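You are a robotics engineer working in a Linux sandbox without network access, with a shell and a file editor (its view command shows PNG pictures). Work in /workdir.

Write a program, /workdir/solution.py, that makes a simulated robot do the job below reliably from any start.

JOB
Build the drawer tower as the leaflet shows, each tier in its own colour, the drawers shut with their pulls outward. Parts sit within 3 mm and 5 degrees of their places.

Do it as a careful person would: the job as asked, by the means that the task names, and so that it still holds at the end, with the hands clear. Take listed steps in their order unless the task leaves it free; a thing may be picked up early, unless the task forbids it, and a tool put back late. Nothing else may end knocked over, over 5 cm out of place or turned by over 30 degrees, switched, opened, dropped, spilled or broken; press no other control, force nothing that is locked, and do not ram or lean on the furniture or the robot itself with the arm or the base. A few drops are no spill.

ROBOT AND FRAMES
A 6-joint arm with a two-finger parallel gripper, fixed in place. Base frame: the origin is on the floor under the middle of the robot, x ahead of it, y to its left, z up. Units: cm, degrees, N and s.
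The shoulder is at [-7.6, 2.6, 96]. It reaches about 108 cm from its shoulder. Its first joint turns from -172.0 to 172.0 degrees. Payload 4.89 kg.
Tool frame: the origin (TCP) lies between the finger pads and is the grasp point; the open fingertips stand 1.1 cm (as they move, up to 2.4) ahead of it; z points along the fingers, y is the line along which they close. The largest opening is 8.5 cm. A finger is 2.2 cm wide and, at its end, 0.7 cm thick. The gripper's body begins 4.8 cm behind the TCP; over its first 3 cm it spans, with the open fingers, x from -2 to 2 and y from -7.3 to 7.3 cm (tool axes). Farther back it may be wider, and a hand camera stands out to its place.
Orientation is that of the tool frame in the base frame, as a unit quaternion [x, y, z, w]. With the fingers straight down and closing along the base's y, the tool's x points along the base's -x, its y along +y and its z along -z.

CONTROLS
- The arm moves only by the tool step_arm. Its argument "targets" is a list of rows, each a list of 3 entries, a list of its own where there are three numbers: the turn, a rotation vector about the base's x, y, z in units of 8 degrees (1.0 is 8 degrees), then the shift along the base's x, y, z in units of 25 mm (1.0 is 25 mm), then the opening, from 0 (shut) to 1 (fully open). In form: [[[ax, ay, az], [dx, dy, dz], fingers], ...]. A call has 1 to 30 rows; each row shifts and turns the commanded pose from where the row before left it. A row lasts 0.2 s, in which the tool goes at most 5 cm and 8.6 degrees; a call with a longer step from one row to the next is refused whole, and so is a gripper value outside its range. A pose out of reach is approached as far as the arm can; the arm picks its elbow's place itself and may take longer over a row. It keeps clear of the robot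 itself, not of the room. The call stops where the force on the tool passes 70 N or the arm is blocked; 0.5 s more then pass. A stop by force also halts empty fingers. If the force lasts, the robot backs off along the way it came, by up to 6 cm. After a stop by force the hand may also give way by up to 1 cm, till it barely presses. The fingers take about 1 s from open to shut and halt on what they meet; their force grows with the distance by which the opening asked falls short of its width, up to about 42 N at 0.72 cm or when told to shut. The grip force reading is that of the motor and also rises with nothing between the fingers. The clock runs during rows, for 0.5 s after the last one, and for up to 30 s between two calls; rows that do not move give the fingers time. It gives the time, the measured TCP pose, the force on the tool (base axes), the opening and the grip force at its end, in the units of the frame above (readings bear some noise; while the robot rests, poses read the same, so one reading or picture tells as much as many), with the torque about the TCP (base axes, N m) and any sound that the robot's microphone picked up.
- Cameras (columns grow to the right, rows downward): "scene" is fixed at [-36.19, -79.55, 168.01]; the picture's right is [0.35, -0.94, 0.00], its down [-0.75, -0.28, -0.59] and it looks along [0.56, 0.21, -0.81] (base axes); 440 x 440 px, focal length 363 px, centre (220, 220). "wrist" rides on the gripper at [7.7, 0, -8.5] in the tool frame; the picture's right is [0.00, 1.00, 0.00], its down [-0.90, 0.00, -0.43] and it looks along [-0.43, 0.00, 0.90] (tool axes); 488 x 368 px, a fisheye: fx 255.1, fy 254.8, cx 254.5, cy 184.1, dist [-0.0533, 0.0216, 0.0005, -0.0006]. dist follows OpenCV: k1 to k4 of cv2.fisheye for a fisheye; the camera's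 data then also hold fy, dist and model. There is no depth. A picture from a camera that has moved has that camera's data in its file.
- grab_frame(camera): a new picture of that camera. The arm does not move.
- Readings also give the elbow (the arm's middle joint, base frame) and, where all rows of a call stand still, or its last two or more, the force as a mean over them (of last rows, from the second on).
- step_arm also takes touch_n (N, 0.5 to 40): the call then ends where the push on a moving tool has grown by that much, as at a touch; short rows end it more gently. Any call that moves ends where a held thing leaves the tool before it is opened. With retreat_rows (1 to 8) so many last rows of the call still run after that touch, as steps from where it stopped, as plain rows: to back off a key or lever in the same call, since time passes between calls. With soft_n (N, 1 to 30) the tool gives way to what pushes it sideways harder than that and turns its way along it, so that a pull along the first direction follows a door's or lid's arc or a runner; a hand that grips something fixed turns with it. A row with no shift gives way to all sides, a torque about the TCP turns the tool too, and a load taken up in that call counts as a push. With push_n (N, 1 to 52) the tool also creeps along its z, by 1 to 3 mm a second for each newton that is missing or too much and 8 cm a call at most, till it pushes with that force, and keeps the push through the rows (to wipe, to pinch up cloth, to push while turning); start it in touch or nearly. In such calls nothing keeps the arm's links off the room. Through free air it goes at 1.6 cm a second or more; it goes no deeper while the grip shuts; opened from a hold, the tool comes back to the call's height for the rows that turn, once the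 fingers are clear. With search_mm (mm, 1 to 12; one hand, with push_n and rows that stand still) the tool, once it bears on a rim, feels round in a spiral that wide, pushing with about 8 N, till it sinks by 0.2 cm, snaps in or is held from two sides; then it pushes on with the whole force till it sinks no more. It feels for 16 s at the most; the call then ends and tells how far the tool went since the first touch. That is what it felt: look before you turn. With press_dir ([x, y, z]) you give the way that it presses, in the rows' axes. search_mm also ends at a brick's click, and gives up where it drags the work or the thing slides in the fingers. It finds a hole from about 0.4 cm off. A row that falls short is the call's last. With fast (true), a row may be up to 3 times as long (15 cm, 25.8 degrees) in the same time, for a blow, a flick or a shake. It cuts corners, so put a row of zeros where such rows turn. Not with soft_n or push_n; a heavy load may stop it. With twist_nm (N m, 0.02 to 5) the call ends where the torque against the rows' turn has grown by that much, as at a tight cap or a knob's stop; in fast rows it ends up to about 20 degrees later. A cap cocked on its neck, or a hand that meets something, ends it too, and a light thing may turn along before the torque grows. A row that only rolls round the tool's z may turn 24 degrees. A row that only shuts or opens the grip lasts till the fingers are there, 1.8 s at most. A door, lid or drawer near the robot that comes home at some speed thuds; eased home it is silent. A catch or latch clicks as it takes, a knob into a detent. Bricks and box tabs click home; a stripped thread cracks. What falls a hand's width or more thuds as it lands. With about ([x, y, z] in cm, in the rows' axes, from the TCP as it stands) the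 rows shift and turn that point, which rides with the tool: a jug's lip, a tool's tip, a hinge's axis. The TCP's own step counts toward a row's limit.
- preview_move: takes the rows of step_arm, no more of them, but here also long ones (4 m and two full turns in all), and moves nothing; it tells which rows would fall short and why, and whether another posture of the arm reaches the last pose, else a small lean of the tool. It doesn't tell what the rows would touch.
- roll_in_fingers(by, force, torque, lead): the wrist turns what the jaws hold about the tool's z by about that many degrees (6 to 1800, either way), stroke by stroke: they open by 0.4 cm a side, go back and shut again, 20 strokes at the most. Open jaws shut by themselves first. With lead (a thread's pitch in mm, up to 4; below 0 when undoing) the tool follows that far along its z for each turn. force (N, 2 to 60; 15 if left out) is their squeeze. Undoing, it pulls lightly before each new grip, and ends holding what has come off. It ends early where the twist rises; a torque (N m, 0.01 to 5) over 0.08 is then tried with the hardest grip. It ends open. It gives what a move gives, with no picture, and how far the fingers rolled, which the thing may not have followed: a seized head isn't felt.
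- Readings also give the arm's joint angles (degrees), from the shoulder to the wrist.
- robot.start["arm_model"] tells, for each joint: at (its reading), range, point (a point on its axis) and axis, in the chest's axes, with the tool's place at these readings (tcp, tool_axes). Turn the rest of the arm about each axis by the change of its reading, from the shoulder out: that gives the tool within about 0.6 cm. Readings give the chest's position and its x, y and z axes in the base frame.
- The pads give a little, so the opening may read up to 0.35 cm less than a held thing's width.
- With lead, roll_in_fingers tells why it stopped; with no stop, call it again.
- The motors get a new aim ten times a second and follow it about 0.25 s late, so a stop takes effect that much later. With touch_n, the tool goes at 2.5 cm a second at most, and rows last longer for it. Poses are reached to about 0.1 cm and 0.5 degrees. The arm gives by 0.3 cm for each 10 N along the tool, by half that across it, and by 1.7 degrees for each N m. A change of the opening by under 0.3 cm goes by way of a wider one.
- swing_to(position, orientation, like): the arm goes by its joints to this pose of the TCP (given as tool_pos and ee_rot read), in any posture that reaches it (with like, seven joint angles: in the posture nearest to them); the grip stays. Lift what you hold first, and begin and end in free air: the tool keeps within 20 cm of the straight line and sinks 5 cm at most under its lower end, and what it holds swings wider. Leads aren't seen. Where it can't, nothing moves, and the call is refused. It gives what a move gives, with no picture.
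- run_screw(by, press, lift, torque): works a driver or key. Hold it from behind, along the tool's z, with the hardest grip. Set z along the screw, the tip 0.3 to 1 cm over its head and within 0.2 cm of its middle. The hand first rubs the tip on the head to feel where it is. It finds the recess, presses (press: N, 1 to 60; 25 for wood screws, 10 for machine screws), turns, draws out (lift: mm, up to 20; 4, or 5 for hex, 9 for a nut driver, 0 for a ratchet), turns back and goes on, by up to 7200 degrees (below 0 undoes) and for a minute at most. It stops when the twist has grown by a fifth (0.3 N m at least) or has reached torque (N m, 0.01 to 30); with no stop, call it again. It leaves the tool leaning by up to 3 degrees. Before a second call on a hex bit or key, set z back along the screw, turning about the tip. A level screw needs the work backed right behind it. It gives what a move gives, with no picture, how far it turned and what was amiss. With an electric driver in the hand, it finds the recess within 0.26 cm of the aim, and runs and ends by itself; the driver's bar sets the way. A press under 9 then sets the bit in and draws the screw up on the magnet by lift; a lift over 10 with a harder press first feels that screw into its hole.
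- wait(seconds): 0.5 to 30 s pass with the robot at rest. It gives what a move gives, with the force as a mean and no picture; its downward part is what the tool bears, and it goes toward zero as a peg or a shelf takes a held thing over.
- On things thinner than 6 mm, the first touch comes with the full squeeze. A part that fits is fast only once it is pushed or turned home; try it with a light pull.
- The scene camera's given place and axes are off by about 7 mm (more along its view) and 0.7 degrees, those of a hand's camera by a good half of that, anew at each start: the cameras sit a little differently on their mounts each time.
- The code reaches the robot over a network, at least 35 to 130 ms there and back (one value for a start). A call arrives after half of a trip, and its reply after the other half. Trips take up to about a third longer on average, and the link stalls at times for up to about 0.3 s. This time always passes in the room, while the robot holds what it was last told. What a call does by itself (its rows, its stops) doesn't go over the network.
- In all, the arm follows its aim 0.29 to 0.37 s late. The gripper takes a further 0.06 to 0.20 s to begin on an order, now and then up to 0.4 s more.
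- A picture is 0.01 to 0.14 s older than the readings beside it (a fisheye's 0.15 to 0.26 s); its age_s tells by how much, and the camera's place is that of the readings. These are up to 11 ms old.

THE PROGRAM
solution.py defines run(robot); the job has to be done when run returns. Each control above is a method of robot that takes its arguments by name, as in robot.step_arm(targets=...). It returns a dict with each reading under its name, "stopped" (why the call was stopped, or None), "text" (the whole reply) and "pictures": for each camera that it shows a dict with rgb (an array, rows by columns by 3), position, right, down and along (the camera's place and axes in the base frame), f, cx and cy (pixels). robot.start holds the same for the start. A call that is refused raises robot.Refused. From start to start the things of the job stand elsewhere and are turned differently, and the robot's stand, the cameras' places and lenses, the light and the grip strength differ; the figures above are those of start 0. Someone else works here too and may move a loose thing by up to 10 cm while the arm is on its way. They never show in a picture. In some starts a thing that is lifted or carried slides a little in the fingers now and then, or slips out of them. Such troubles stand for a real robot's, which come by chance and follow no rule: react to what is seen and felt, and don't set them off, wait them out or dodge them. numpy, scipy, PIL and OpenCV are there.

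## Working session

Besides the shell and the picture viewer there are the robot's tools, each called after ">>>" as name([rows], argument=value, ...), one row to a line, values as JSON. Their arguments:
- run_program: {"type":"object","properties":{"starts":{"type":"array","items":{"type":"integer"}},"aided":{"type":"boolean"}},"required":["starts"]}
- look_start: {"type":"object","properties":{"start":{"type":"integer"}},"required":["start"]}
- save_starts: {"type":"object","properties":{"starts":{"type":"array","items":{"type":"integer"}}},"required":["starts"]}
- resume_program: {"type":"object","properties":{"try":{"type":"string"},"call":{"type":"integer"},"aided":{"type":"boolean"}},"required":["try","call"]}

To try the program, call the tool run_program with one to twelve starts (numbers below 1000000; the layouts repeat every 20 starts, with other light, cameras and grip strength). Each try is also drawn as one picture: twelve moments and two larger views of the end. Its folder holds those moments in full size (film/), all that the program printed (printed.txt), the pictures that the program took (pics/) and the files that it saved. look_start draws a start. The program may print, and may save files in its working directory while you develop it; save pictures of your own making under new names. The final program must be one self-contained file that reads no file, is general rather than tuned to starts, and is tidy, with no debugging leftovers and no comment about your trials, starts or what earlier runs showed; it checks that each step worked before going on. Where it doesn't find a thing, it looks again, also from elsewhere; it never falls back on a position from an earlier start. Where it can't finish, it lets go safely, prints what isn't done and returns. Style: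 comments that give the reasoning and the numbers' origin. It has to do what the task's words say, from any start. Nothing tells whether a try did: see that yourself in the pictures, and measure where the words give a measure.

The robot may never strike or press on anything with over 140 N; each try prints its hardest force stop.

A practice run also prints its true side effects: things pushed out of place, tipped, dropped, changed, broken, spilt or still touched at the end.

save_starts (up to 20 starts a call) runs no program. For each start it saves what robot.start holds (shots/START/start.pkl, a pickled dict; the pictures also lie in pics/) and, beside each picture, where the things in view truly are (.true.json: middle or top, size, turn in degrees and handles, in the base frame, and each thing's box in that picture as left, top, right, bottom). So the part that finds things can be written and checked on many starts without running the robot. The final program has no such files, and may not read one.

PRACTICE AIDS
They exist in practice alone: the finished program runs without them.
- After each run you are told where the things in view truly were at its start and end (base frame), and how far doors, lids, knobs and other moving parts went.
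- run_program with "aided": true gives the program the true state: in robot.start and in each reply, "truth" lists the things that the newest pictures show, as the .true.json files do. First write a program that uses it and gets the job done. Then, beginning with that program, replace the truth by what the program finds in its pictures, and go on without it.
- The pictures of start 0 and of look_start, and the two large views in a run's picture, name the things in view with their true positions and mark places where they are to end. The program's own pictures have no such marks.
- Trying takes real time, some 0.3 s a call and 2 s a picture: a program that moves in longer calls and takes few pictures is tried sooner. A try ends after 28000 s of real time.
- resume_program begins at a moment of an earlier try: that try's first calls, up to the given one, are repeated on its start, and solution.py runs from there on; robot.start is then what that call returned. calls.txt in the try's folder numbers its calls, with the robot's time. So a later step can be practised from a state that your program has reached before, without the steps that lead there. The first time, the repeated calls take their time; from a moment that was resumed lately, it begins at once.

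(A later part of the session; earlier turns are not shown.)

```bash
cd /workdir; cat src/20_shapes.py src/65_grips.py src/70_surveyor.py src/75_planner.py src/90_run.py | tail -c +29501
```

```text
 - floor < TIER + 0.3]

    def datum(self, kind, place, views=None):
        """The tower's frame as the parts show it on which this one is seated."""
        if views:
            self.measure_built(self.tier_at(place), self.built, views)
        if kind != "divider":
            return self.tower
        inside = [part for part in self.built if part.kind in ("wide drawer", "divider")]
        if views:
            self.measure_built(inside, inside, views)
        return inside[0].pose @ inverse(WIDE_PLACE)


# ---------------------------------------------------------------------------
# Choosing grips and places.
# ---------------------------------------------------------------------------

class Planner(Surveyor):
    def free_line(self, pose, way, gap, things, margin=0.15):
        """Is there room for the hand at the pose and on the straight way from it?"""
        return all(self.paths.room(shift(*way * share) @ pose, gap, things, enough=margin) >= margin
                   for share in np.linspace(0, 1, int(length(way) / 1.2) + 2))

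    def reaches(self, tool):
        """Leaning by over 55 degrees, the hand would come too near the table."""
        return tilt_of(tool) > 125 and self.kinematics.joints(tool) is not None

    def way_out(self, part, grip):
        """The hand's way off a part, per cm of height: straight up, but along the fingers from one that may be open to the side."""
        along = (part.pose @ grip.taking)[:3, 2]
        return np.array([0, 0, 1]) if part.upright else along / along[2]

    def hover_over(self, part, grip, height=3.5):
        """The pose from which the part is looked at last, with the fingertips so far above it."""
        grasp = part.pose @ grip.taking
        rise = carry(part.pose, part.shape.corners)[:, 2].max() + height - carry(grasp, [0, 0, tip_ahead(grip.width)])[2]
        return shift(*self.way_out(part, grip) * rise) @ grasp

    def can_take(self, part, grip, things):
        grasp = part.pose @ grip.taking
        if not self.reaches(grasp):
            return False
        hover = self.hover_over(part, grip)
        # The fingers' links have corners that the balls leave out, and must not brush the tower.
        swept = [carry_balls(blend(grasp, hover, share), hand_balls(round(grip.open, 1))) for share in np.linspace(0, 1, 7)]
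        return (self.paths.room(hover, max(grip.open, PEEP), things) > 1.0
                and (part in self.built or clearance(np.vstack(swept), self.built) > 1.0)
                and self.free_line(grasp, hover[:3, 3] - grasp[:3, 3], grip.open, things, margin=0.3)
                and self.paths.room(grasp, grip.open, [part]) > 0.1)

    def can_lower(self, part, grip, goal, things):
        ways = np.unique([[0, 0, 1], self.way_out(part.at(goal), grip)], axis=0)
        return all(self.free_line(goal @ grip.tool, HEADROOM * way, grip.width + LET_GO, things) for way in ways)

    def left_out(self, grip, goal, things):
        """How far a drawer must still stand out when the hand lets go; None if it would tip out then."""
        for out in (2.8, 3.3, 3.8):
            if self.free_line(goal @ shift(y=-out) @ grip.tool, -8 * goal[:3, 1], grip.width + LET_GO, things, 0.3):
                return out
        return None

    def can_build(self, part, grip, goal, things):
        if part.kind == "small drawer":     # held across its front end, with the camera looking at the tower
            return (grip.width > 5 and grip.tool[1, 0] < 0 and grip.tool[1, 3] < -2
                    and self.left_out(grip, goal, things) is not None)
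        return self.can_lower(part, grip, goal, things)

    def way_round(self, part, grip, goal, can_put, things):
        """The goal, or one alike, at which the part can be put with this grip; None if there is none."""
        ways = [way for way in (goal @ turn(z=yaw) for yaw in ALIKE.get(part.kind, [0]))
                if self.reaches(way @ grip.tool) and can_put(part, grip, way, things)]
        # The wrist nearest to its middle has the camera on the robot's side.
        return min(ways, key=lambda way: abs(self.kinematics.joints(way @ grip.tool)[5]), default=None)

    def plan(self, parts, goal, can_put, but=(), also=()):
        """The best of the parts, a grip that serves both to take it and to put it at the goal, and that goal."""
        options = [(grip.cost + 1.5 * self.failed.count(grip) + self.kinematics.polar(part.middle)[0] / 100, part, grip)
                   for part in parts for grip in grips_for(part.kind)]
        for _, part, grip in sorted(options, key=lambda option: option[0]):
            if self.reaches(part.pose @ grip.taking):
                things = [*self.things(part, *but), *also]
                way = self.way_round(part, grip, goal, can_put, things)
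                if way is not None and self.can_take(part, grip, things):
                    return part, grip, way
        return None

    def open_places(self, part, cost_of, attitude=UPRIGHT, widest=180, farthest=86):
        """Poses in which the part would stand on a bare surface, clear of everything, cheapest first.

        They face the robot to within `widest` degrees. About 63 cm off the hub, the arm has most choice.
        """
        others = self.things(part)
        # Only the places in which the parts came are known to be level.
        vacated = [old for old in [*self.vacated, part] if any(length(old.middle - first.middle) < 1 for first in self.surveyed)]
        depth = bare_spots(self.survey, self.kinematics.spot(65, self.ahead, 0), 50, self.surveyed, vacated)
        radius, bearing, askew = (axis.ravel() for axis in np.meshgrid(
            np.arange(48, farthest, 1.5), self.ahead + np.arange(-42, 42, 1.2), np.arange(-widest, widest + 1, 15)))
        low, high = np.sort(carry(attitude, part.shape.outline[0]), 0)
        outline = (np.linspace(low[0], high[0], 8)[:, None] + 1j * np.linspace(low[1], high[1], 6)).ravel()
        middles = complex(*self.kinematics.hub[:2]) + radius * np.exp(1j * np.radians(bearing))
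        yaws = bearing - 90 + askew
        points = middles[:, None] + outline * np.exp(1j * np.radians(yaws))[:, None]
        margin = depth(np.dstack([points.real, points.imag])).min(1)
        costs = (cost_of(np.c_[middles.real, middles.imag]) + np.abs(radius - 63) / 4 + np.abs(askew) / 12
                 - 1.5 * np.minimum(margin, 3))
        left = margin > 0.4
        while left.any():
            best = np.where(left, costs, np.inf).argmin()
            pose = levelled(part.at(shift(middles[best].real, middles[best].imag) @ turn(z=yaws[best]) @ attitude), 0)
            balls = carry_balls(pose, part.shape.balls)
            left[best] = False
            if clearance(balls, others) > 1.5 and clearance(balls, [self.leaflet], 10) >= 10:
                log("place", left.sum(), round(costs[best], 1), radius[best], round(bearing[best]), askew[best], round(margin[best], 1))
                yield pose
                left &= (np.abs(middles - middles[best]) > 2.5) | (np.abs(askew - askew[best]) > 15)

    @property
    def workplace(self):
        """Where the tower stands, or else would best stand."""
        return self.tower[:2, 3] if self.built else self.kinematics.spot(63, self.ahead, 0)[:2]

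    def resting_places(self, part):
        """Places to stand a part aside: where it or its like stood, or in the open but not near the tower.

        The hand turns a tumbled part by a quarter at most, so that may have to lie in another way first.
        """
        former = [old.pose for old in self.vacated[::-1] if old.kind == part.kind and tilt_of(old.pose) < 3
                  and (in_rack(old) or part.kind not in RACKED) and not any(clash(old, thing, 0) for thing in self.things(part))]
        if part.kind in RACKED:
            return iter(former)

        def cost_of(spots):
            apart = np.minimum(25, np.linalg.norm(spots - self.workplace, axis=1))
            return np.linalg.norm(spots - part.middle[:2], axis=1) / 12 - apart / 2
        def halfway(pose):      # from there, a grip that also serves upright must reach it
            return any(grip.tool[2, 2] < -0.6 and self.can_take(part.at(pose), grip, self.things(part))
                       for grip in grips_for(part.kind))

        places = [itertools.islice(self.open_places(part, cost_of, attitude), 60)
                  for attitude in [UPRIGHT, *TUMBLED.get(part.kind, [])[:3] * (not part.upright)]]
        return itertools.chain(former[:1], places[0], filter(halfway, itertools.chain(*places[1:])))

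    def tower_sites(self, base):
        """Places for the base: facing the robot, near where it lies and far from the parts that come last."""
        late = np.array([part.middle[:2] for part in self.loose if part.kind in ("small drawer", "cup")]).reshape(-1, 2)
        sides = sorted((part for part in self.loose if (part.kind, part.colour) == STEPS[1][:2]),
                       key=lambda part: self.kinematics.polar(part.middle))

        def cost_of(spots):
            return (np.maximum(0, 22 - np.linalg.norm(spots[:, None] - late, axis=2)).sum(1) / 4
                    + np.maximum(0, np.linalg.norm(spots - base.middle[:2], axis=1) - 15) / 2)

        # Beyond 82 cm the arm could not lower the upper deck.
        sites = list(itertools.islice(self.open_places(base, cost_of, widest=30, farthest=80), 40))
        # The first sides stand at the rack's far end, where few grips reach. Those grips must serve here too.
        yield from (site for site in sites if all(
            self.plan([side], site @ shift(z=-FEET) @ place, self.can_build, [base, *sides[:i]], [base.at(site)])
            for i, side in enumerate(sides) for _, _, place in STEPS[1:3]))
        yield from sites


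def run(robot):
    builder = Builder(robot)
    try:
        builder.build()
        print("The tower is built and its drawers are shut.")
    except Exception as trouble:    # whatever has gone wrong, the hand must still let go safely
        undone = [f"{colour} {kind}" for kind, colour, _ in STEPS[len(builder.built):]]
        print(f"Stopped: {trouble}. Not done: {', '.join(undone) or 'the last check of drawers and top'}.")
    try:
        builder.withdraw()
    except (Trouble, robot.Refused) as trouble:
        print(f"The hand could not be taken away: {trouble}.")
```

```bash
cd /workdir; cat src/40_vision.py
```

```text
# ---------------------------------------------------------------------------
# Measuring: the models' edges are fitted to the edges in the hand camera's pictures.
# ---------------------------------------------------------------------------

class View:
    """One picture. `mount` is shared by all views of a camera: its error on its mount."""

    PALM_ROWS = 45      # the palm takes up so many of the hand camera's lowest rows

    def __init__(self, picture, mount, tool=None, gap=WIDEST):
        self.lens, self.tool, self.mount = picture, tool, mount
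        self.given = shift(*picture["position"])
        self.given[:3, :3] = Rotation.from_matrix(
            np.column_stack([picture["right"], picture["down"], picture["along"]])).as_matrix()
        rgb = picture["rgb"].astype(np.float32)
        self.image = cv2.GaussianBlur(rgb * (0.8 / np.percentile(rgb.max(2), 90)), (0, 0), 0.6)
        self.hand = np.vstack([finger_boxes(gap), PALM - [0, 0, 0.8]]) + [[[-0.12], [0.12]]]    # the palm's rim is cut back
        self.nudge = np.eye(4)      # this picture's own small error of pose

    @property
    def camera(self):
        return self.given @ self.mount @ self.nudge

    def imagined_from(self, tool):
        """The same camera with the tool elsewhere, to tell what it would see."""
        view = copy.copy(self)
        view.tool, view.given = tool, tool @ inverse(self.tool) @ self.given
        return view

    def pixels(self, local):
        """Pinhole or fisheye projection of points in the camera's frame."""
        lens = self.lens
        if "dist" not in lens:
            return local[:, :2] / local[:, 2:].clip(1e-6) * lens["f"] + [lens["cx"], lens["cy"]]
        off = np.hypot(local[:, 0], local[:, 1]) + 1e-9
        angle = np.arctan2(off, local[:, 2])
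        scale = angle * np.polyval([*lens["dist"][::-1], 1], angle ** 2) / off
        return local[:, :2] * scale[:, None] * [lens["f"], lens["fy"]] + [lens["cx"], lens["cy"]]

    def uncovered(self):
        """1 for the pixels that the hand leaves free."""
        free = np.ones(self.image.shape[:2], np.float32)
        if self.tool is not None:
            for low, high in self.hand:
                corners = carry(inverse(self.given) @ self.tool, list(itertools.product(*zip(low, high))))
                if corners[:, 2].min() > 1:
                    cv2.fillConvexPoly(free, cv2.convexHull(self.pixels(corners).astype(np.int32)), 0)
            free[-self.PALM_ROWS:] = 0      # too near for its corners to give its outline
        return cv2.erode(free, np.ones((15, 15)))

    def project(self, points):
        """Pixels of base-frame points, and which lie in the picture, clear of its black rim."""
        local = carry(inverse(self.camera), points)
        uv = self.pixels(local)
        inside = ((uv > 5) & (uv < np.array(self.image.shape[1::-1]) - 6)).all(1)
        return uv, inside & (local[:, 2] > 0.6 * np.linalg.norm(local, axis=1))

    def visible(self, points, parts):
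        """Which points are in the picture and hidden by neither the hand nor one of the parts."""
        seen, eye = self.project(points)[1], self.camera[:3, 3]
        solids = [] if self.tool is None else [(self.tool, self.hand)]
        if seen.any():
            middle = points[seen].mean(0)
            spread, ray = np.linalg.norm(points[seen] - middle, axis=1).max(), middle - eye
            for part in parts:
                share = np.clip((part.middle - eye) @ ray / (ray @ ray), 0, 1)
                if length(eye + share * ray - part.middle) < spread + part.shape.radius:
                    solids.append((part.pose, part.shape.boxes))
        for pose, boxes in solids:
            back = inverse(pose)
            seen[seen] = ~ray_blocked(carry(back, eye), carry(back, points[seen]), boxes)
        return seen

    def colours(self, uv):
        uv = uv.astype(np.float32)
        return cv2.remap(self.image, uv[..., 0], uv[..., 1], cv2.INTER_CUBIC, borderMode=cv2.BORDER_REPLICATE)


class Edges:
    """The edge points of some parts that one view should show."""

    CLEAR = 0.07    # a change of colour per pixel from which on an edge counts in full

    def __init__(self, view, parts, others):
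        self.view, self.parts, self.picked = view, parts, []
        for part in parts:
            shape = part.shape
            # Farther than 20 cm, every second point will do.
            every = 1 if length(part.middle - view.camera[:3, 3]) < 20 else 2
            index = np.arange(0, len(shape.points), every)
            points = carry(part.pose, shape.probes[index])
            keep = view.visible(points, [*parts, *others])
            if part.kind == "divider":      # the holder hides its lower half
                keep &= points[:, 2] > TABLE + 2.6
            self.picked.append(index[keep])
        self.count = sum(map(len, self.picked))
        if self.count:
            self.place()
            self._weigh()

    def gather(self, value):
        return np.concatenate([value(part)[index] for part, index in zip(self.parts, self.picked)])

    def place(self):
        """Where the points fall now, and how many pixels they move across their edge per cm."""
        self.points = self.gather(lambda p: carry(p.pose, p.shape.points))
        along = self.gather(lambda p: p.shape.along @ p.pose[:3, :3].T)
        camera = self.view.camera
        local = carry(inverse(camera), self.points)
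        self.uv = self.view.pixels(local)
        slope = np.stack([self.view.pixels(local + 1e-3 * camera[a, :3]) - self.uv for a in range(3)], 2) * 1e3
        tangent = np.einsum("nij,nj->ni", slope, along)
        self.stretch = np.linalg.norm(tangent, axis=1) + 1e-9
        self.tangent = tangent / self.stretch[:, None]
        self.normal = self.tangent[:, ::-1] * [-1, 1]
        self.gain = np.einsum("ni,nij->nj", self.normal, slope)

    def _weigh(self):
        """Inner edges are faint, edges seen end-on say little, and close pairs blur into one."""
        self.weight = np.where(self.gather(lambda p: p.shape.outer), 1, 0.3)
        self.weight *= np.minimum(1, self.stretch / np.linalg.norm(self.gain, axis=1).clip(1e-6) * 1.3)
        line = self.gather(lambda p: p.shape.line + 1e5 * self.parts.index(p))
        a, b = cKDTree(self.uv).query_pairs(4.5, output_type="ndarray").T
        close = ((line[a] != line[b]) & (np.abs((self.tangent[a] * self.tangent[b]).sum(1)) > 0.85)
                 & (np.abs(((self.uv[a] - self.uv[b]) * self.normal[a]).sum(1)) < 2.4))
        self.crowded = np.isin(np.arange(self.count), np.r_[a[close], b[close]])
        self.best = self.weight * np.where(self.crowded, 0.15, 1) / 0.4 ** 2     # a good point is within 0.4 px

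    def jacobian(self, frame):
        """Pixels across the edge per cm and degree of a twist in `frame`."""
        R = frame[:3, :3]
        return np.c_[self.gain @ R, np.radians(np.cross(self.points - frame[:3, 3], self.gain) @ R)]

    def profiles(self, reach):
        """The change of colour across each edge point, every half pixel up to `reach` pixels away."""
        steps = np.arange(-2 * reach - 1, 2 * reach + 2) / 2
        lines = self.uv[:, None] + self.normal[:, None] * steps[:, None]
        colour = sum(self.view.colours(lines + side * self.tangent[:, None]) for side in (-1.2, 0, 1.2)) / 3
        return np.linalg.norm(colour[:, 2:] - colour[:, :-2], axis=2)

    def match(self, reach):
        """For each point: the way to the likeliest edge in the picture, and how clear that is (0 to 1)."""
        change = self.profiles(reach + 1)
        steps = np.arange(1, change.shape[1] - 1) / 2 - reach - 1
        inner = change[:, 1:-1]
        score = ((inner >= change[:, :-2]) & (inner > change[:, 2:])) * np.sqrt(inner) * np.exp(-(steps / reach) ** 2 * 1.4)
        best, rows = score.argmax(1), np.arange(self.count)
        before, peak, after = (change[rows, best + i] for i in range(3))
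        way = steps[best] + 0.25 * (before - after) / np.minimum(before - 2 * peak + after, -1e-9)
        return way, np.minimum(1, peak / self.CLEAR) * (score.max(1) > 0)

    def residuals(self, reach):
        """Ways to the edges with their least-squares weights."""
        way, clear = self.match(reach)
        robust = np.clip(1 - (way / (0.8 * reach)) ** 2, 0, 1) ** 2
        return way, self.best * clear ** 2 * robust


def edges_of(parts, views, others):
    return [edges for edges in (Edges(view, parts, others) for view in views) if edges.count >= 8]


def move(parts, frame, six):
    """Move the parts as one by a twist in `frame`; returns the frame moved along."""
    moved = frame @ twist(six)
    for part in parts:
        part.pose = moved @ inverse(frame) @ part.pose
    return moved


def scan(parts, views, others, frame, spans):
    """Try all twists on a grid within `spans` and take the one that puts most points on edges.

    Thin walls have edges a few pixels apart, between which a plain fit would get caught.
    """
    found = edges_of(parts, views, others)
    if not found:
        return frame
    slopes = np.vstack([edges.jacobian(frame) for edges in found])
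    reach = int(min(45, np.percentile(np.abs(slopes) @ spans, 80))) + 2
    change = np.vstack([edges.profiles(reach) for edges in found])
    weight = np.concatenate([edges.weight * np.where(edges.crowded, 0.5, 1) * edges.gather(lambda p: p.shape.rarity)
                             for edges in found])
    gain = change / (change + Edges.CLEAR) * weight[:, None]
    every = len(gain) // 500 + 1
    gain, slopes = np.pad(gain[::every], ((0, 0), (1, 1))), slopes[::every]
    # One step of the grid moves the points by about 1.2 px, or more if the grid would be too large.
    steps = spans * np.sqrt((slopes ** 2).mean(0)) / 1.2
    while np.prod(2 * np.ceil(steps) + 1) > 20000:
        steps *= 0.9
    grid = np.stack(np.meshgrid(*[np.linspace(-s, s, 2 * int(np.ceil(n)) + 1) for s, n in zip(spans, steps)]), -1)
    grid = grid.reshape(-1, 6).astype(np.float32)
    scores = np.zeros(len(grid))
    for row, slope in zip(gain, slopes.astype(np.float32)):
        scores += row[np.clip((2 * (grid @ slope + reach) + 1.5).astype(int), 0, len(row) - 1)]
    scores *= 1 - 0.03 * (np.abs(grid) / np.maximum(spans, 1e-6)).max(1)    # in doubt, stay near
    return move(parts, frame, grid[scores.argmax()].astype(float))


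def fit(parts, views, others, frame, sigmas, spans=None, reaches=(4, 3, 2, 2)):
    """Move the parts as one onto their edges. `sigmas` tell how far each twist in `frame` may be off."""
    prior, stiffness = frame, 1 / np.array(sigmas, float) ** 2
    if spans is not None:
        frame = scan(parts, views, others, frame, np.array(spans, float))
    found = edges_of(parts, views, others)
    for reach in reaches:
        # Points share their errors in runs along an edge, so they count a fifth each.
        normal, right = np.diag(stiffness), -stiffness * untwist(inverse(prior) @ frame)
        for edges in found:
            edges.place()
            slopes, (way, weight) = edges.jacobian(frame), edges.residuals(reach)
            normal += 0.2 * slopes.T @ (slopes * weight[:, None])
            right += 0.2 * slopes.T @ (weight * way)
        frame = move(parts, frame, np.linalg.solve(normal, right))
    return np.sqrt(np.diag(np.linalg.inv(normal)))


def tally(parts, views, others):
    """How much of the parts' edges the pictures show within a pixel of its place, and how much they should."""
    hit = total = 0
    for edges in edges_of(parts, views, others):
        way, clear = edges.match(2)
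        near = np.abs(way) < np.where(edges.crowded, 1.5, 1.0)
        weight = edges.weight * edges.gather(lambda p: p.shape.rarity)
        hit += (weight * near * np.clip(2.5 * clear - 0.35, 0, 1)).sum()
        total += weight.sum()
    return hit, total


def support(parts, views, others):
    hit, total = tally(parts, views, others)
    return hit / (total + 0.5)


def steady_fit(parts, views, others):
    """Copies of standing parts, fitted as one but held near their known place."""
    trials = [part.at(part.pose) for part in parts]
    fit(trials, views, others, parts[0].pose, (0.1, 0.1, 1e-3, 1e-3, 1e-3, 0.4), reaches=(3, 2, 2))
    return trials


def nudge_of(parts, views, others):
    """The motion by which standing parts have been pushed out of their known place.

    A view that shows little of them can be fitted in many ways, so only a clearly better place counts.
    """
    frame, same, moved = parts[0].pose, steady_fit(parts, views, others), [part.at(part.pose) for part in parts]
    fit(moved, views, others, frame, (0.5, 0.5, 1e-3, 1e-3, 1e-3, 3), (0.8, 0.8, 0, 0, 0, 3))
    scores = support(same, views, others), support(moved, views, others)
    change = untwist(inverse(same[0].pose) @ moved[0].pose)
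    clear = (np.abs(change) > (0.12, 0.12, 0.2, 1.2, 1.2, 1.2)).any() and scores[1] > scores[0] + 0.08
    log("  nudge", views[0].id, np.round(scores, 2), "MOVED", change[[0, 1, 5]]) if clear else None
    return moved[0].pose @ inverse(frame) if clear else np.eye(4)


def grip_frame(part, pads):
    """Axes at the pads' middle: y is the line along which they close, z the held part's axis that points up."""
    frame = pads.copy()
    frame[:3, 2] = max([*part.pose[:3, :3].T, *-part.pose[:3, :3].T], key=lambda axis: axis[2])
    frame[:3, 0] = np.cross(frame[:3, 1], frame[:3, 2])
    frame[:3, 1] = np.cross(frame[:3, 2], frame[:3, 0])
    frame[:3, :3] /= np.linalg.norm(frame[:3, :3], axis=0)
    return frame


def track_edgewise(part, view, frame):
    """Fit a side or divider in the fingers, from the pose in which it was taken. True if it has moved.

    The camera sees it edge-on, so only its few short cross edges tell how it lies in its own plane.
    """
    shape, reach = part.shape, 50
    view.before = part.pose  # log
    fit([part], [view], [], frame, (1e-3, 0.08, 1e-3, 0.5, 1e-3, 0.4), (0, 0.17, 0, 0, 0, 0), (3, 2, 2))
    cross = np.abs(shape.along[:, 0]) > 0.5
    corners, first = np.unique(shape.probes[cross] * (0, 1, 1), axis=0, return_index=True)
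    seen = ~ray_blocked(carry(inverse(part.pose), view.camera[:3, 3]), corners, shape.boxes)
    points = carry(part.pose, corners[seen])
    uv = view.project(points)[0]
    columns = uv[:, None] + np.arange(-2 * reach - 1, 2 * reach + 2)[:, None] * [0, 0.5]
    colour = np.mean([view.colours(columns + [across, 0]) for across in np.linspace(-1, 1, 7) * 8 * shape.high[0]], 0)
    change = np.linalg.norm(colour[:, 2:] - colour[:, :-2], axis=2)
    sharp = np.maximum(0, change - 0.8 * cv2.blur(change, (13, 1)))     # shadows change the colour slowly
    worth = sharp / (sharp + 0.012) * np.where(shape.outer[cross][first][seen], 1, 0.6)[:, None]
    if part.kind == "divider":      # it has three such edges at most, but nothing else has its colour
        own = colour_masks(colour[:, 1:-1])[part.colour]
        for end, inward in ((uv[:, 1].argmin(), 1), (uv[:, 1].argmax(), -1)):
            worth[end] += 1.5 * (np.convolve(own[end], inward * np.sign(np.arange(8, -9, -1)) / 8, "same"))
    worth *= columns[:, 1:-1, 1] < len(view.image) - view.PALM_ROWS

    loose = 0.8 + 1.2 * abs(carry(inverse(frame), part.middle)[0])      # held off balance, it pivots more
    farthest = 2.2 if part.kind == "side" else 1.2                      # beyond that it would have left the fingers
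    aside, down, pivot = (axis.ravel() for axis in np.meshgrid(
        np.arange(-12, 13) / 40, np.arange(-0.2, farthest, 0.05), np.arange(-18, 19) / 6 * loose))
    local = carry(inverse(frame), points)
    flat = (local[:, 0] + 1j * local[:, 2]) * np.exp(-1j * np.radians(pivot))[:, None] + (aside - 1j * down)[:, None]
    moved = np.dstack([flat.real, np.broadcast_to(local[:, 1], flat.shape), flat.imag])
    ways = view.project(carry(frame, moved.reshape(-1, 3)))[0][:, 1].reshape(flat.shape) - uv[:, 1]
    scores = worth[np.arange(len(uv)), np.round(2 * (ways + reach)).astype(int).clip(0, 4 * reach)].sum(1)
    # The edges are rounded, so a part that has not moved may seem 1.5 mm too high and a little turned.
    steady = (down < 0.06) & (np.abs(pivot) < 0.7)
    scores += 0.3 * steady - 0.15 * ((aside / 0.07) ** 2 + (pivot / loose) ** 2 + np.abs(down))
    best = scores.argmax()
    log("  edgewise", view.id, part, len(uv), round(scores[best], 1), np.array([aside[best], down[best], pivot[best]]), "" if steady[best] else "MOVED", untwist(inverse(view.before) @ part.pose)[[0, 4, 5]])
    six = np.array([aside[best], 0, -down[best], 0, pivot[best], 0])
    move([part], frame, six * (1, 0, 0, 0, 0, 0) if steady[best] else six)
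    return not steady[best]


def track_held(part, view, others, frame, usual):
    """Fit any other part in the fingers, from the pose in which it was last seen and had the `usual` support.

    It can only slide down, pivot if it is held off balance and, if it is a plate that has slid, droop.
    """
    lever = carry(inverse(frame), part.middle)
    swing, droop = 2.5 * lever[0], -5 * np.sign(lever[1]) * (part.kind in ("base", "deck"))
    steady = part.at(part.pose)
    fit([steady], [view], others, frame, (0.04, 0.05, 0.03, 0.4, 0.2, 0.3), reaches=(3, 2, 2))
    trials = [(support([steady], [view], others) + 0.05, steady)]
    slides = (0.2, 0.8, 1.4, 2.0) if trials[0][0] < usual else ()
    for slide, pivot in itertools.product(slides, (0, 1, 2) if abs(swing) > 2 else (0,)):
        there = frame @ shift(z=-slide) @ turn(droop * (slide > 1), pivot * swing)
        trial = part.at(there @ inverse(frame) @ part.pose)
        loose = 0.6 + abs(droop) * (slide > 1), 1 + abs(swing) / 2
        fit([trial], [view], others, there, (0.04 + abs(swing) / 80, 0.06 + loose[0] / 30, 0.4, *loose, 0.5),
            (abs(swing) / 80, 0, 0.35, loose[0] - 0.6, loose[1], 0))
        trials.append((support([trial], [view], others), trial))
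    best = max(trials, key=lambda pair: pair[0])
    log("  held", view.id, part, round(usual, 2), round(trials[0][0] - .05, 2), round(best[0], 2), "" if best is trials[0] else "MOVED", untwist(inverse(frame) @ best[1].pose @ inverse(part.pose) @ frame))
    part.pose = best[1].pose


def colour_masks(rgb):
    """Which of the kit's colours each pixel has; wide enough for any of the cameras' casts."""
    r, g, b = np.moveaxis(np.asarray(rgb, np.float32) + 0.02, -1, 0)
    most, least = np.maximum(np.maximum(r, g), b), np.minimum(np.minimum(r, g), b)
    return {"pink": (r > 1.3 * g) & (b > 1.05 * g) & (r > b),
            "blue": (b > 1.4 * r) & (g > 1.1 * r) & (b > g),
            "yellow": (g > 1.6 * b) & (r > 0.95 * g) & (r < 1.45 * g),
            "white": (most < 1.35 * least) & (most > 0.2),
            "bright": (most < 1.35 * least) * np.clip((most - 0.45) / 0.15, 0, 1)}


def colour_share(part, views, others):
    """The share of the part's visible surface that has its colour."""
    spots, hits = carry(part.pose, part.shape.spots), [False]
    if part.kind == "divider":
        spots = spots[spots[:, 2] > TABLE + 2.6]
    for view in views:
        seen = spots[view.visible(spots, [part, *others])]
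        if len(seen):
            hits += list(colour_masks(view.colours(view.project(seen)[0][None]))[part.colour][0])
    return np.mean(hits)


def resting_frame(part):
    """Level axes at the part's middle, with y along the part's own."""
    along = part.pose[:3, 1 if abs(part.pose[2, 1]) < 0.7 else 2]
    return shift(*part.middle) @ turn(z=np.degrees(np.arctan2(-along[0], along[1])))


def align(view, parts):
    """Search for the camera's error in this one view, so that no edge is taken for its neighbour."""
    trials = [part.at(part.pose) for part in parts]
    fit(trials, [view], [], shift(*np.mean([part.middle for part in parts], 0)),
        (1, 1, 0.5, 0.2, 0.2, 0.6), (1.3, 1.3, 0.6, 0, 0, 0), (3, 2, 2))
    view.nudge = inverse(view.given @ view.mount) @ parts[0].pose @ inverse(trials[0].pose) @ view.camera


def calibrate(parts, views, reaches, height_sigma):
    """Fit the camera's mounting error together with the resting parts' places, over many views."""
    mount, size = views[0].mount, 6 + 6 * (len(parts) + len(views))
    # The mount is off by some 4 mm and 0.4 degrees, a reading by 0.3 mm and 0.06 degrees.
    stiffness = 1 / np.r_[[0.5] * 3, [0.6] * 3, [5, 5, height_sigma, 1e-3, 1e-3, 20] * len(parts),
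                          ([0.03] * 3 + [0.06] * 3) * len(views)] ** 2
    for reach in reaches:
        now = np.r_[untwist(mount), np.zeros(6 * len(parts)), *[untwist(view.nudge) for view in views]]
        normal, right = np.diag(stiffness), -stiffness * now
        for i, part in enumerate(parts):
            for edges in edges_of([part], views, [p for p in parts if p is not part]):
                way, weight = edges.residuals(reach)
                if weight.sum() < 0.2 * edges.best.sum():       # the part was moved before or since this view
                    continue
                of_camera = -edges.jacobian(edges.view.camera)
                slopes = np.c_[of_camera, edges.jacobian(resting_frame(part)), of_camera]
                index = (6 * np.array([0, 1 + i, 1 + len(parts) + views.index(edges.view)])[:, None] + range(6)).ravel()
                normal[np.ix_(index, index)] += 0.2 * slopes.T @ (slopes * weight[:, None])
                right[index] += 0.2 * slopes.T @ (weight * way)
        step = np.linalg.solve(normal, right).reshape(size // 6, 6)
        mount[:] = mount @ twist(step[0])
        for part, six in zip(parts, step[1:]):
            move([part], resting_frame(part), six)
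        for view, six in zip(views, step[1 + len(parts):]):
            view.nudge = view.nudge @ twist(six)
```

```bash
cd /workdir; cat src/50_finding.py src/10_geometry.py
```

```text
# ---------------------------------------------------------------------------
# Finding: pictures are laid flat onto level planes, where templates are slid over them.
# ---------------------------------------------------------------------------

class Chart:
    """Maps of colours and of edges, for any height, averaged over the views."""

    DIRECTIONS = 12

    def __init__(self, views, spots, margin, cell, hiders=()):
        """It covers the spots and `margin` around them. What the `hiders` hide is left out."""
        self.views, self.cell, self.hiders, self.layers = views, cell, hiders, {}
        spots = np.atleast_2d(spots)[:, :2]
        axes = [np.arange(a - margin, b + margin, cell) for a, b in zip(spots.min(0), spots.max(0))]
        self.xy = np.stack(np.meshgrid(*axes, indexing="ij"), -1)
        self.free = [view.uncovered() for view in views]

    def layer(self, z):
        """Keys are the colours' names, the numbers of the edges' directions, and "seen"."""
        if z not in self.layers:
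            size, sums = self.xy.shape[:2], collections.defaultdict(float)
            points = np.c_[self.xy.reshape(-1, 2), np.full(np.prod(size), z)]
            for view, free in zip(self.views, self.free):
                uv, inside = view.project(points)
                for part in self.hiders:
                    back, outline = inverse(part.pose), part.shape.outline + [[-0.4], [0.4]]
                    inside &= ~ray_blocked(carry(back, view.camera[:3, 3]), carry(back, points), outline)
                uv = uv.reshape(*size, 2).astype(np.float32)
                seen = inside.reshape(size) * cv2.remap(free, uv, None, cv2.INTER_NEAREST)
                # A view counts less the farther off and the more aslant it is.
                rays = points - view.camera[:3, 3]
                weight = (seen * (30 * rays[:, 2] / (rays ** 2).sum(1)).reshape(size) ** 4).astype(np.float32)
                if weight.any():
                    sums["seen"] += weight
                    for key, value in self.features(view.colours(uv)):
                        sums[key] += weight * value
            total = sums.pop("seen", np.zeros(size, np.float32))
            self.layers[z] = collections.defaultdict(lambda: 0 * total, seen=total)
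            self.layers[z].update({key: value / (total + 1e-6) for key, value in sums.items()})
        return self.layers[z]

    def features(self, flat):
        for colour, mask in colour_masks(flat).items():
            yield colour, cv2.blur(mask.astype(np.float32), (3, 3))
        gx, gy = (cv2.Sobel(flat, -1, *order, scale=1 / 8) for order in ((0, 1), (1, 0)))
        cosine, sine = (cv2.GaussianBlur(part.sum(2), (0, 0), 0.8) for part in (gx * gx - gy * gy, 2 * gx * gy))
        for i in range(self.DIRECTIONS):
            angle = 2 * np.pi * i / self.DIRECTIONS
            across = np.maximum(0, -float(np.cos(angle)) * cosine - float(np.sin(angle)) * sine)
            strength = across / (across + 0.02 ** 2)
            # Only edges within some 20 degrees of this direction count.
            yield i, strength * (across / (np.hypot(cosine, sine) + 1e-9)) ** 2

    def places(self, template, yaws, count):
        """The best places (score, pose) for a template of rows (x, y, z, colour or direction, weight)."""
        xy = np.array([row[:2] for row in template])
        margin = int(np.linalg.norm(xy, axis=1).max() / self.cell) + 2
        padded, size, peaks = {}, self.xy.shape[:2], []
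        for yaw in yaws:
            score = np.zeros(size, np.float32)
            offsets = np.round(xy @ turn(z=yaw)[:2, :2].T / self.cell).astype(int) + margin
            for (i, j), (_, _, z, feature, weight) in zip(offsets, template):
                if not isinstance(feature, str):
                    feature = round((feature + yaw) * self.DIRECTIONS / 180) % self.DIRECTIONS
                key = round(z), feature, weight
                if key not in padded:
                    padded[key] = np.pad(np.float32(weight) * self.layer(round(z))[feature], margin)
                score += padded[key][i:i + size[0], j:j + size[1]]
            cells = np.argwhere((score == cv2.dilate(score, np.ones((7, 7)))) & (score > 0.6 * score.max()))
            peaks += [(score[i, j], *self.xy[i, j], yaw) for i, j in cells]
        best = []
        for score, x, y, yaw in sorted(peaks, reverse=True):
            if all(np.hypot(x - b[1], y - b[2]) > 1.6 or abs(wrap(yaw - b[3])) > 25 for b in best):
                best.append((score, x, y, yaw))
                if len(best) == count:
                    break
        return [(score, shift(x, y) @ turn(z=yaw)) for score, x, y, yaw in best]


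# The leaflet is an A3 sheet that leans back by 30 degrees. These are its coloured pictures and
# some blank spots, in cm to the right of and up from the middle of its lower edge.
LEAFLET_MARKS = {
    "blue": [(10, 4.5), (14.5, 3), (9, 7), (-4, 6), (-16, 4.7), (-8, 14), (8, 13.5), (16, 13.5), (0, 13.3)],
    "pink": [(14.2, 6.2), (-4, 2.3), (-2.8, 7.7), (-13, 8.5), (-16, 1.8), (-16, 11), (-8, 11), (0, 11), (8, 11),
             (16, 11), (-16, 21), (-8, 20.3), (0, 20.5), (8, 20), (16.5, 19.8)],
    "white": [(3, 5), (-9.5, 5), (18.5, 4), (12, 28.5), (-12, 2), (4, 12), (-4, 13), (12, 12), (-4, 19), (4, 19)]}


def find_leaflet(views, hub):
    """The leaflet, or None unless at least half of its marks are seen."""
    template = [(a, b * 0.5, TABLE + b * 0.866, colour, 1 / 34)
                for colour, marks in LEAFLET_MARKS.items() for a, b in marks]
    for share, pose in Chart(views, hub, 130, 0.8).places(template, range(-180, 180, 3), 30):
        # The kit has the same colours. But the leaflet stands behind it and faces the robot, to be read.
        away = pose[:2, 3] - hub[:2]
        if share > 0.5 and length(away) > 70 and away @ pose[:2, 1] > 0.75 * length(away):
            return Part("leaflet from afar", "white", shift(z=TABLE) @ pose @ turn(x=-30))
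    return None


def resting(kind, attitude):
    """The pose of a part in this attitude, with its middle over the origin, between table and tray."""
    shape = SHAPES[kind]
    middle, lowest = carry(attitude, shape.middle), carry(attitude, shape.corners)[:, 2].min()
    return shift(-middle[0], -middle[1], TABLE + TRAY / 2 - lowest) @ attitude


def template_of(part):
    """The level edges and the coloured spots that the part shows from above."""
    shape, rows = part.shape, []
    eye = carry(inverse(part.pose), part.middle + [0, 0, 200])
    points, along = carry(part.pose, shape.points), shape.along @ part.pose[:3, :3].T
    keep = (shape.outer & (np.abs(along[:, 2]) < 0.1) & (shape.outward @ part.pose[2, :3] > 0)
            & ~ray_blocked(eye, shape.probes, shape.boxes))
    for point, way in zip(points[keep], along[keep]):
        if all(length(point - row[:3]) > 0.9 for row in rows):
            rows.append((*point, np.degrees(np.arctan2(way[1], way[0]))))
    spots = carry(part.pose, shape.spots[~ray_blocked(eye, shape.spots, shape.boxes)])
    colour = part.colour
    if colour == "white":       # in shade it is as grey as the trays, so only faces in full light count
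        spots, colour = spots[box_distance(carry(inverse(part.pose), spots - [0, 0, 0.04]), shape.boxes) < 0], "bright"
    spots = spots[spots[:, 2] > TABLE + 0.45]
    spots = spots[::len(spots) // 24 + 1]
    # The few edges across a long part tell more than the many along it.
    counts = collections.Counter(round(row[3]) % 180 for row in rows)
    weights = np.array([counts[round(row[3]) % 180] ** -0.6 for row in rows])
    return ([(*row, 0.6 * weight / weights.sum()) for row, weight in zip(rows, weights)]
            + [(*spot, colour, 0.4 / len(spots)) for spot in spots])


def clash(a, b, slack):
    """Would the two parts reach into each other's outlines by more than `slack`, or be one and the same?"""
    return length(a.middle - b.middle) < 1.5 or any(
        (box_distance(carry(inverse(q.pose) @ p.pose, p.shape.balls[:, :3]), q.shape.outline) - p.shape.balls[:, 3]).min() < -slack
        for p, q in ((a, b), (b, a)))


def shown(part, view, others=()):
    """The share of the part that the view should show."""
    return view.visible(carry(part.pose, part.shape.balls[::3, :3]), others).mean()


def nearest_views(part, views, count):
    """The views that show most of the part, and largest."""
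    return sorted(views, key=lambda view: shown(part, view) / length(part.middle - view.camera[:3, 3]))[-count:]


def underside(part):
    """Height of the surface on which the part stands."""
    return carry(part.pose, part.shape.corners)[:, 2].min() - {"base": FEET, "side": 0.1}.get(part.kind, 0)


def in_rack(part):
    return part.kind in RACKED and tilt_of(part.pose) < 3 and abs(underside(part) - TABLE - TRAY) < 0.2


def levelled(part, level=None):
    """The part's pose with its underside at this level, or else on the table or a tray, whichever is nearer."""
    height = underside(part) - TABLE
    return shift(z=(TRAY * (height > TRAY / 2) if level is None else level) - height) @ part.pose


BORNE_OUT = 0.62    # parts in their true places score 0.75 to 0.98


def judge(part, views, others):
    """How well the pictures bear out the part in its place, from 0 to 1."""
    return support([part], views, others) * min(1, colour_share(part, views, others) / 0.7)


def evidence(part, views, others):
    """To weigh poses against each other: an edge that is seen speaks for one about as much as a missing edge against it."""
    hit, total = tally([part], views, others)
    return hit - 0.45 * total


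def face_about(part, views, others):
    """Only a pull, a low wall or an opening tells front from back, so weigh both ways, over all views so far."""
    if not part.upright:    # from farther off, an open side looks like a closed one
        views = [view for view in views if length(part.middle - view.camera[:3, 3]) < 26]
    elif part.kind in ALIKE:
        return
    centre = shift(z=part.shape.high[2] / 2)
    twin = part.at(part.pose @ centre @ turn(*180 * np.round(part.pose[2, :3])) @ inverse(centre))
    part.facing += evidence(part, views, others) - evidence(twin, views, others)
    if part.facing < 0:
        part.pose, part.facing = twin.pose, -part.facing


def likely_places(kind, colour, chart, attitude):
    """Poses at which the chart looks like such a part in this attitude, best first."""
    model = Part(kind, colour, resting(kind, attitude))
    yaws = range(0, 360 // len(ALIKE.get(kind, [0])) if model.upright else 360, 5)
    return [pose @ model.pose for _, pose in chart.places(template_of(model), yaws, 40)]


def settled(guess, views, others, across=0.7):
    """The guess fitted to the views, on the table or on a tray, whichever they bear out better."""
    racked = guess.kind in RACKED and tilt_of(guess.pose) < 20      # the racks stand on a tray
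    tries = [guess.at(levelled(guess, level)) for level in ((TRAY,) if racked else (0, TRAY))]
    for part in tries:
        fit([part], views, others, resting_frame(part), (1, 1, 0.02, 1e-3, 1e-3, 6), (across, 0.7, 0, 0, 0, 4), (3, 2, 2))
    return max(tries, key=lambda part: support([part], views, others))


def propped(part, views, others):
    """The part as it is or, if the views clearly bear that out better, with one side propped up."""
    frame, tries = resting_frame(part), [part]
    for axis, angle in itertools.product("xy", (-12, -6, 6, 12)):
        tries.append(settled(part.at(frame @ turn(**{axis: angle}) @ inverse(frame) @ part.pose), views, others))
        fit(tries[-1:], views, others, resting_frame(tries[-1]), (0.3, 0.3, 0.3, 3, 3, 2), (0, 0, 0.3, 3, 3, 0))
    return max(tries, key=lambda trial: support([trial], views, others) + 0.08 * (trial is part))


def confirm(kind, colour, count, choices, views, others, fallen):
    """Fit the first few guesses that lie clear of the `others`; returns up to `count` true parts.

    Each of the choices is a list of poses in one attitude. A `fallen` part may lie on a rim or on its neighbour.
    """
    def possible(part):     # what little shows of a place that is mostly hidden would fit almost anything
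        return not any(clash(part, other, slack + 0.3) for other in others) and any(shown(part, view, others) > 0.35 for view in views)

    slack, scored, found = 1.0 if fallen and kind not in RACKED else 0.3, [], []
    for poses in choices:
        for guess in itertools.islice(filter(possible, (Part(kind, colour, pose) for pose in poses)), 3 + 3 * count):
            near = nearest_views(guess, views, 4)
            across = 1.3 if kind in RACKED else 0.7     # the chart may take a thin part's lower edge for its upper one
            part = settled(guess, near, others, across)
            if judge(part, near, others) > 0.4:     # from nearer by, a second fit may get it right
                part = max(part, settled(part, near, others, across), key=lambda part: support([part], near, others))
                if fallen and kind not in RACKED:
                    part = propped(part, near, others)
                face_about(part, nearest_views(part, views, 6), others)
                log("  guess", part, part.middle, round(tilt_of(part.pose)), round(judge(part, near, others), 2), round(evidence(part, near, others), 1)) if fallen else None
                if judge(part, near, others) > BORNE_OUT:
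                    scored.append((evidence(part, near, others), part))
    for _, part in sorted(scored, key=lambda pair: -pair[0]):
        if len(found) < count and not any(clash(part, other, slack) for other in found + others):
            found.append(part)
    return found


def bare_spots(views, around, reach, things, vacated):
    """A measure for points: how far inside the bare table they lie, or inside a `vacated` part's place."""
    chart = Chart(views, around, reach, 0.5, things)
    layer, size = chart.layer(TABLE), chart.xy.shape[:2]

    def distance(part):
        cells = np.dstack([chart.xy, np.full(size, part.middle[2])]).reshape(-1, 3)
        return box_distance(carry(inverse(part.pose), cells), part.shape.outline).reshape(size)

    shaded = np.min([distance(part) for part in things], 0) < 4       # shadows have edges too
    plain = np.max([layer[i] for i in range(chart.DIRECTIONS)], 0) < 0.5
    bare = np.where(shaded, layer["bright"] > 0.7, (layer["bright"] > 0.85) & plain)
    for part in vacated:
        on_table = underside(part) < TABLE + TRAY / 2       # on a tray, its rim may be hidden right behind the part
        bare |= distance(part) < (np.where(layer["seen"] > 0, 1.5, 3) if on_table else 0.5)
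    bare = np.pad(cv2.morphologyEx(bare.astype(np.uint8), cv2.MORPH_CLOSE, np.ones((2, 2)))[1:-1, 1:-1], 1)
    inside = cv2.distanceTransform(bare, cv2.DIST_L2, 5) * chart.cell

    def depth(points):
        index = np.round((points[..., :2] - chart.xy[0, 0]) / chart.cell).astype(int).clip(0, np.array(size) - 1)
        return inside[index[..., 0], index[..., 1]]
    return depth


import collections
import contextlib
import copy
import functools
import itertools

import cv2
import numpy as np
from scipy.spatial import cKDTree
from scipy.spatial.transform import Rotation


class Trouble(Exception):
    """A step did not work out; the text says what was seen or felt."""


# ---------------------------------------------------------------------------
# Poses are 4 x 4 matrices, lengths are in cm and angles in degrees.
# ---------------------------------------------------------------------------

def shift(x=0.0, y=0.0, z=0.0):
    T = np.eye(4)
    T[:3, 3] = x, y, z
    return T


def turn(x=0.0, y=0.0, z=0.0):
    """The pose that turns by this rotation vector."""
    T = np.eye(4)
    T[:3, :3] = cv2.Rodrigues(np.radians([x, y, z]))[0]
    return T


def inverse(T):
    return np.linalg.inv(T)


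def carry(T, points):
    return np.asarray(points) @ T[:3, :3].T + T[:3, 3]


def carry_balls(T, balls):
    return np.c_[carry(T, balls[:, :3]), balls[:, 3]]


def twist(six):
    return shift(*six[:3]) @ turn(*six[3:])


def untwist(T):
    return np.r_[T[:3, 3], Rotation.from_matrix(T[:3, :3]).as_rotvec(degrees=True)]


def between(A, B):
    """Shift and turn, both in the base's axes, that lead from pose A to pose B."""
    return np.r_[B[:3, 3] - A[:3, 3], untwist(B @ inverse(A))[3:]]


def nudged(A, step):
    return shift(*(A[:3, 3] + step[:3])) @ turn(*step[3:]) @ shift(*-A[:3, 3]) @ A


def blend(A, B, share):
    return nudged(A, between(A, B) * share)


def yaw_of(T):
    return np.degrees(np.arctan2(T[1, 0], T[0, 0]))


def tilt_of(T):
    return np.degrees(np.arccos(np.clip(T[2, 2], -1, 1)))


def wrap(angle):
    return (angle + 180) % 360 - 180


def length(v):
    return float(np.linalg.norm(v))


def pointing(heading, lean=0.0):
    """Tool pointing down, its camera looking toward `heading`; the fingers lean that way too."""
    return turn(z=heading) @ turn(y=180 - lean)


def ray_blocked(eye, points, boxes):
    """For each point: does one of the boxes (n x 2 x 3: low, high corner) hide it from the eye?"""
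    rays = points - eye
    rays[np.abs(rays) < 1e-9] = 1e-9
    near, far = np.zeros((len(points), len(boxes))), np.ones((len(points), len(boxes)))
    for a in range(3):
        t0, t1 = ((boxes[:, side, a] - eye[a]) / rays[:, a, None] for side in (0, 1))
        near, far = np.maximum(near, np.minimum(t0, t1)), np.minimum(far, np.maximum(t0, t1))
    return (near < far).any(1)


def box_distance(points, boxes):
    """Distance of each point from the nearest box, negative inside it."""
    over = np.abs(points[:, None] - boxes.mean(1)) - (boxes[:, 1] - boxes[:, 0]) / 2
    return (np.linalg.norm(np.maximum(over, 0), axis=2) + np.minimum(over.max(2), 0)).min(1)


def balls_in(boxes, largest):
    """Balls (x, y, z, radius) that line the boxes, for collision checks."""
    out = []
    for low, high in boxes:
        radius = min(largest, (high - low).min() / 2)
        counts = np.ceil((high - low - 2 * radius) / (1.5 * largest) - 1e-6).astype(int) + 1
        index = np.indices(counts).reshape(3, -1).T
        index = index[((index == 0) | (index == counts - 1)).any(1)]
        centres = low + radius + index / np.maximum(counts - 1, 1) * (high - low - 2 * radius)
        out.append(np.c_[centres, np.full(len(centres), radius)])
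    return np.vstack(out)


def mirrored(boxes, axis):
    """The boxes (x0, x1, y0, y1, z0, z1) and their mirror images along an axis."""
    out = []
    for box in boxes:
        image = list(box)
        image[2 * axis:2 * axis + 2] = -box[2 * axis + 1], -box[2 * axis]
        out += [tuple(box), tuple(image)]
    return out
```

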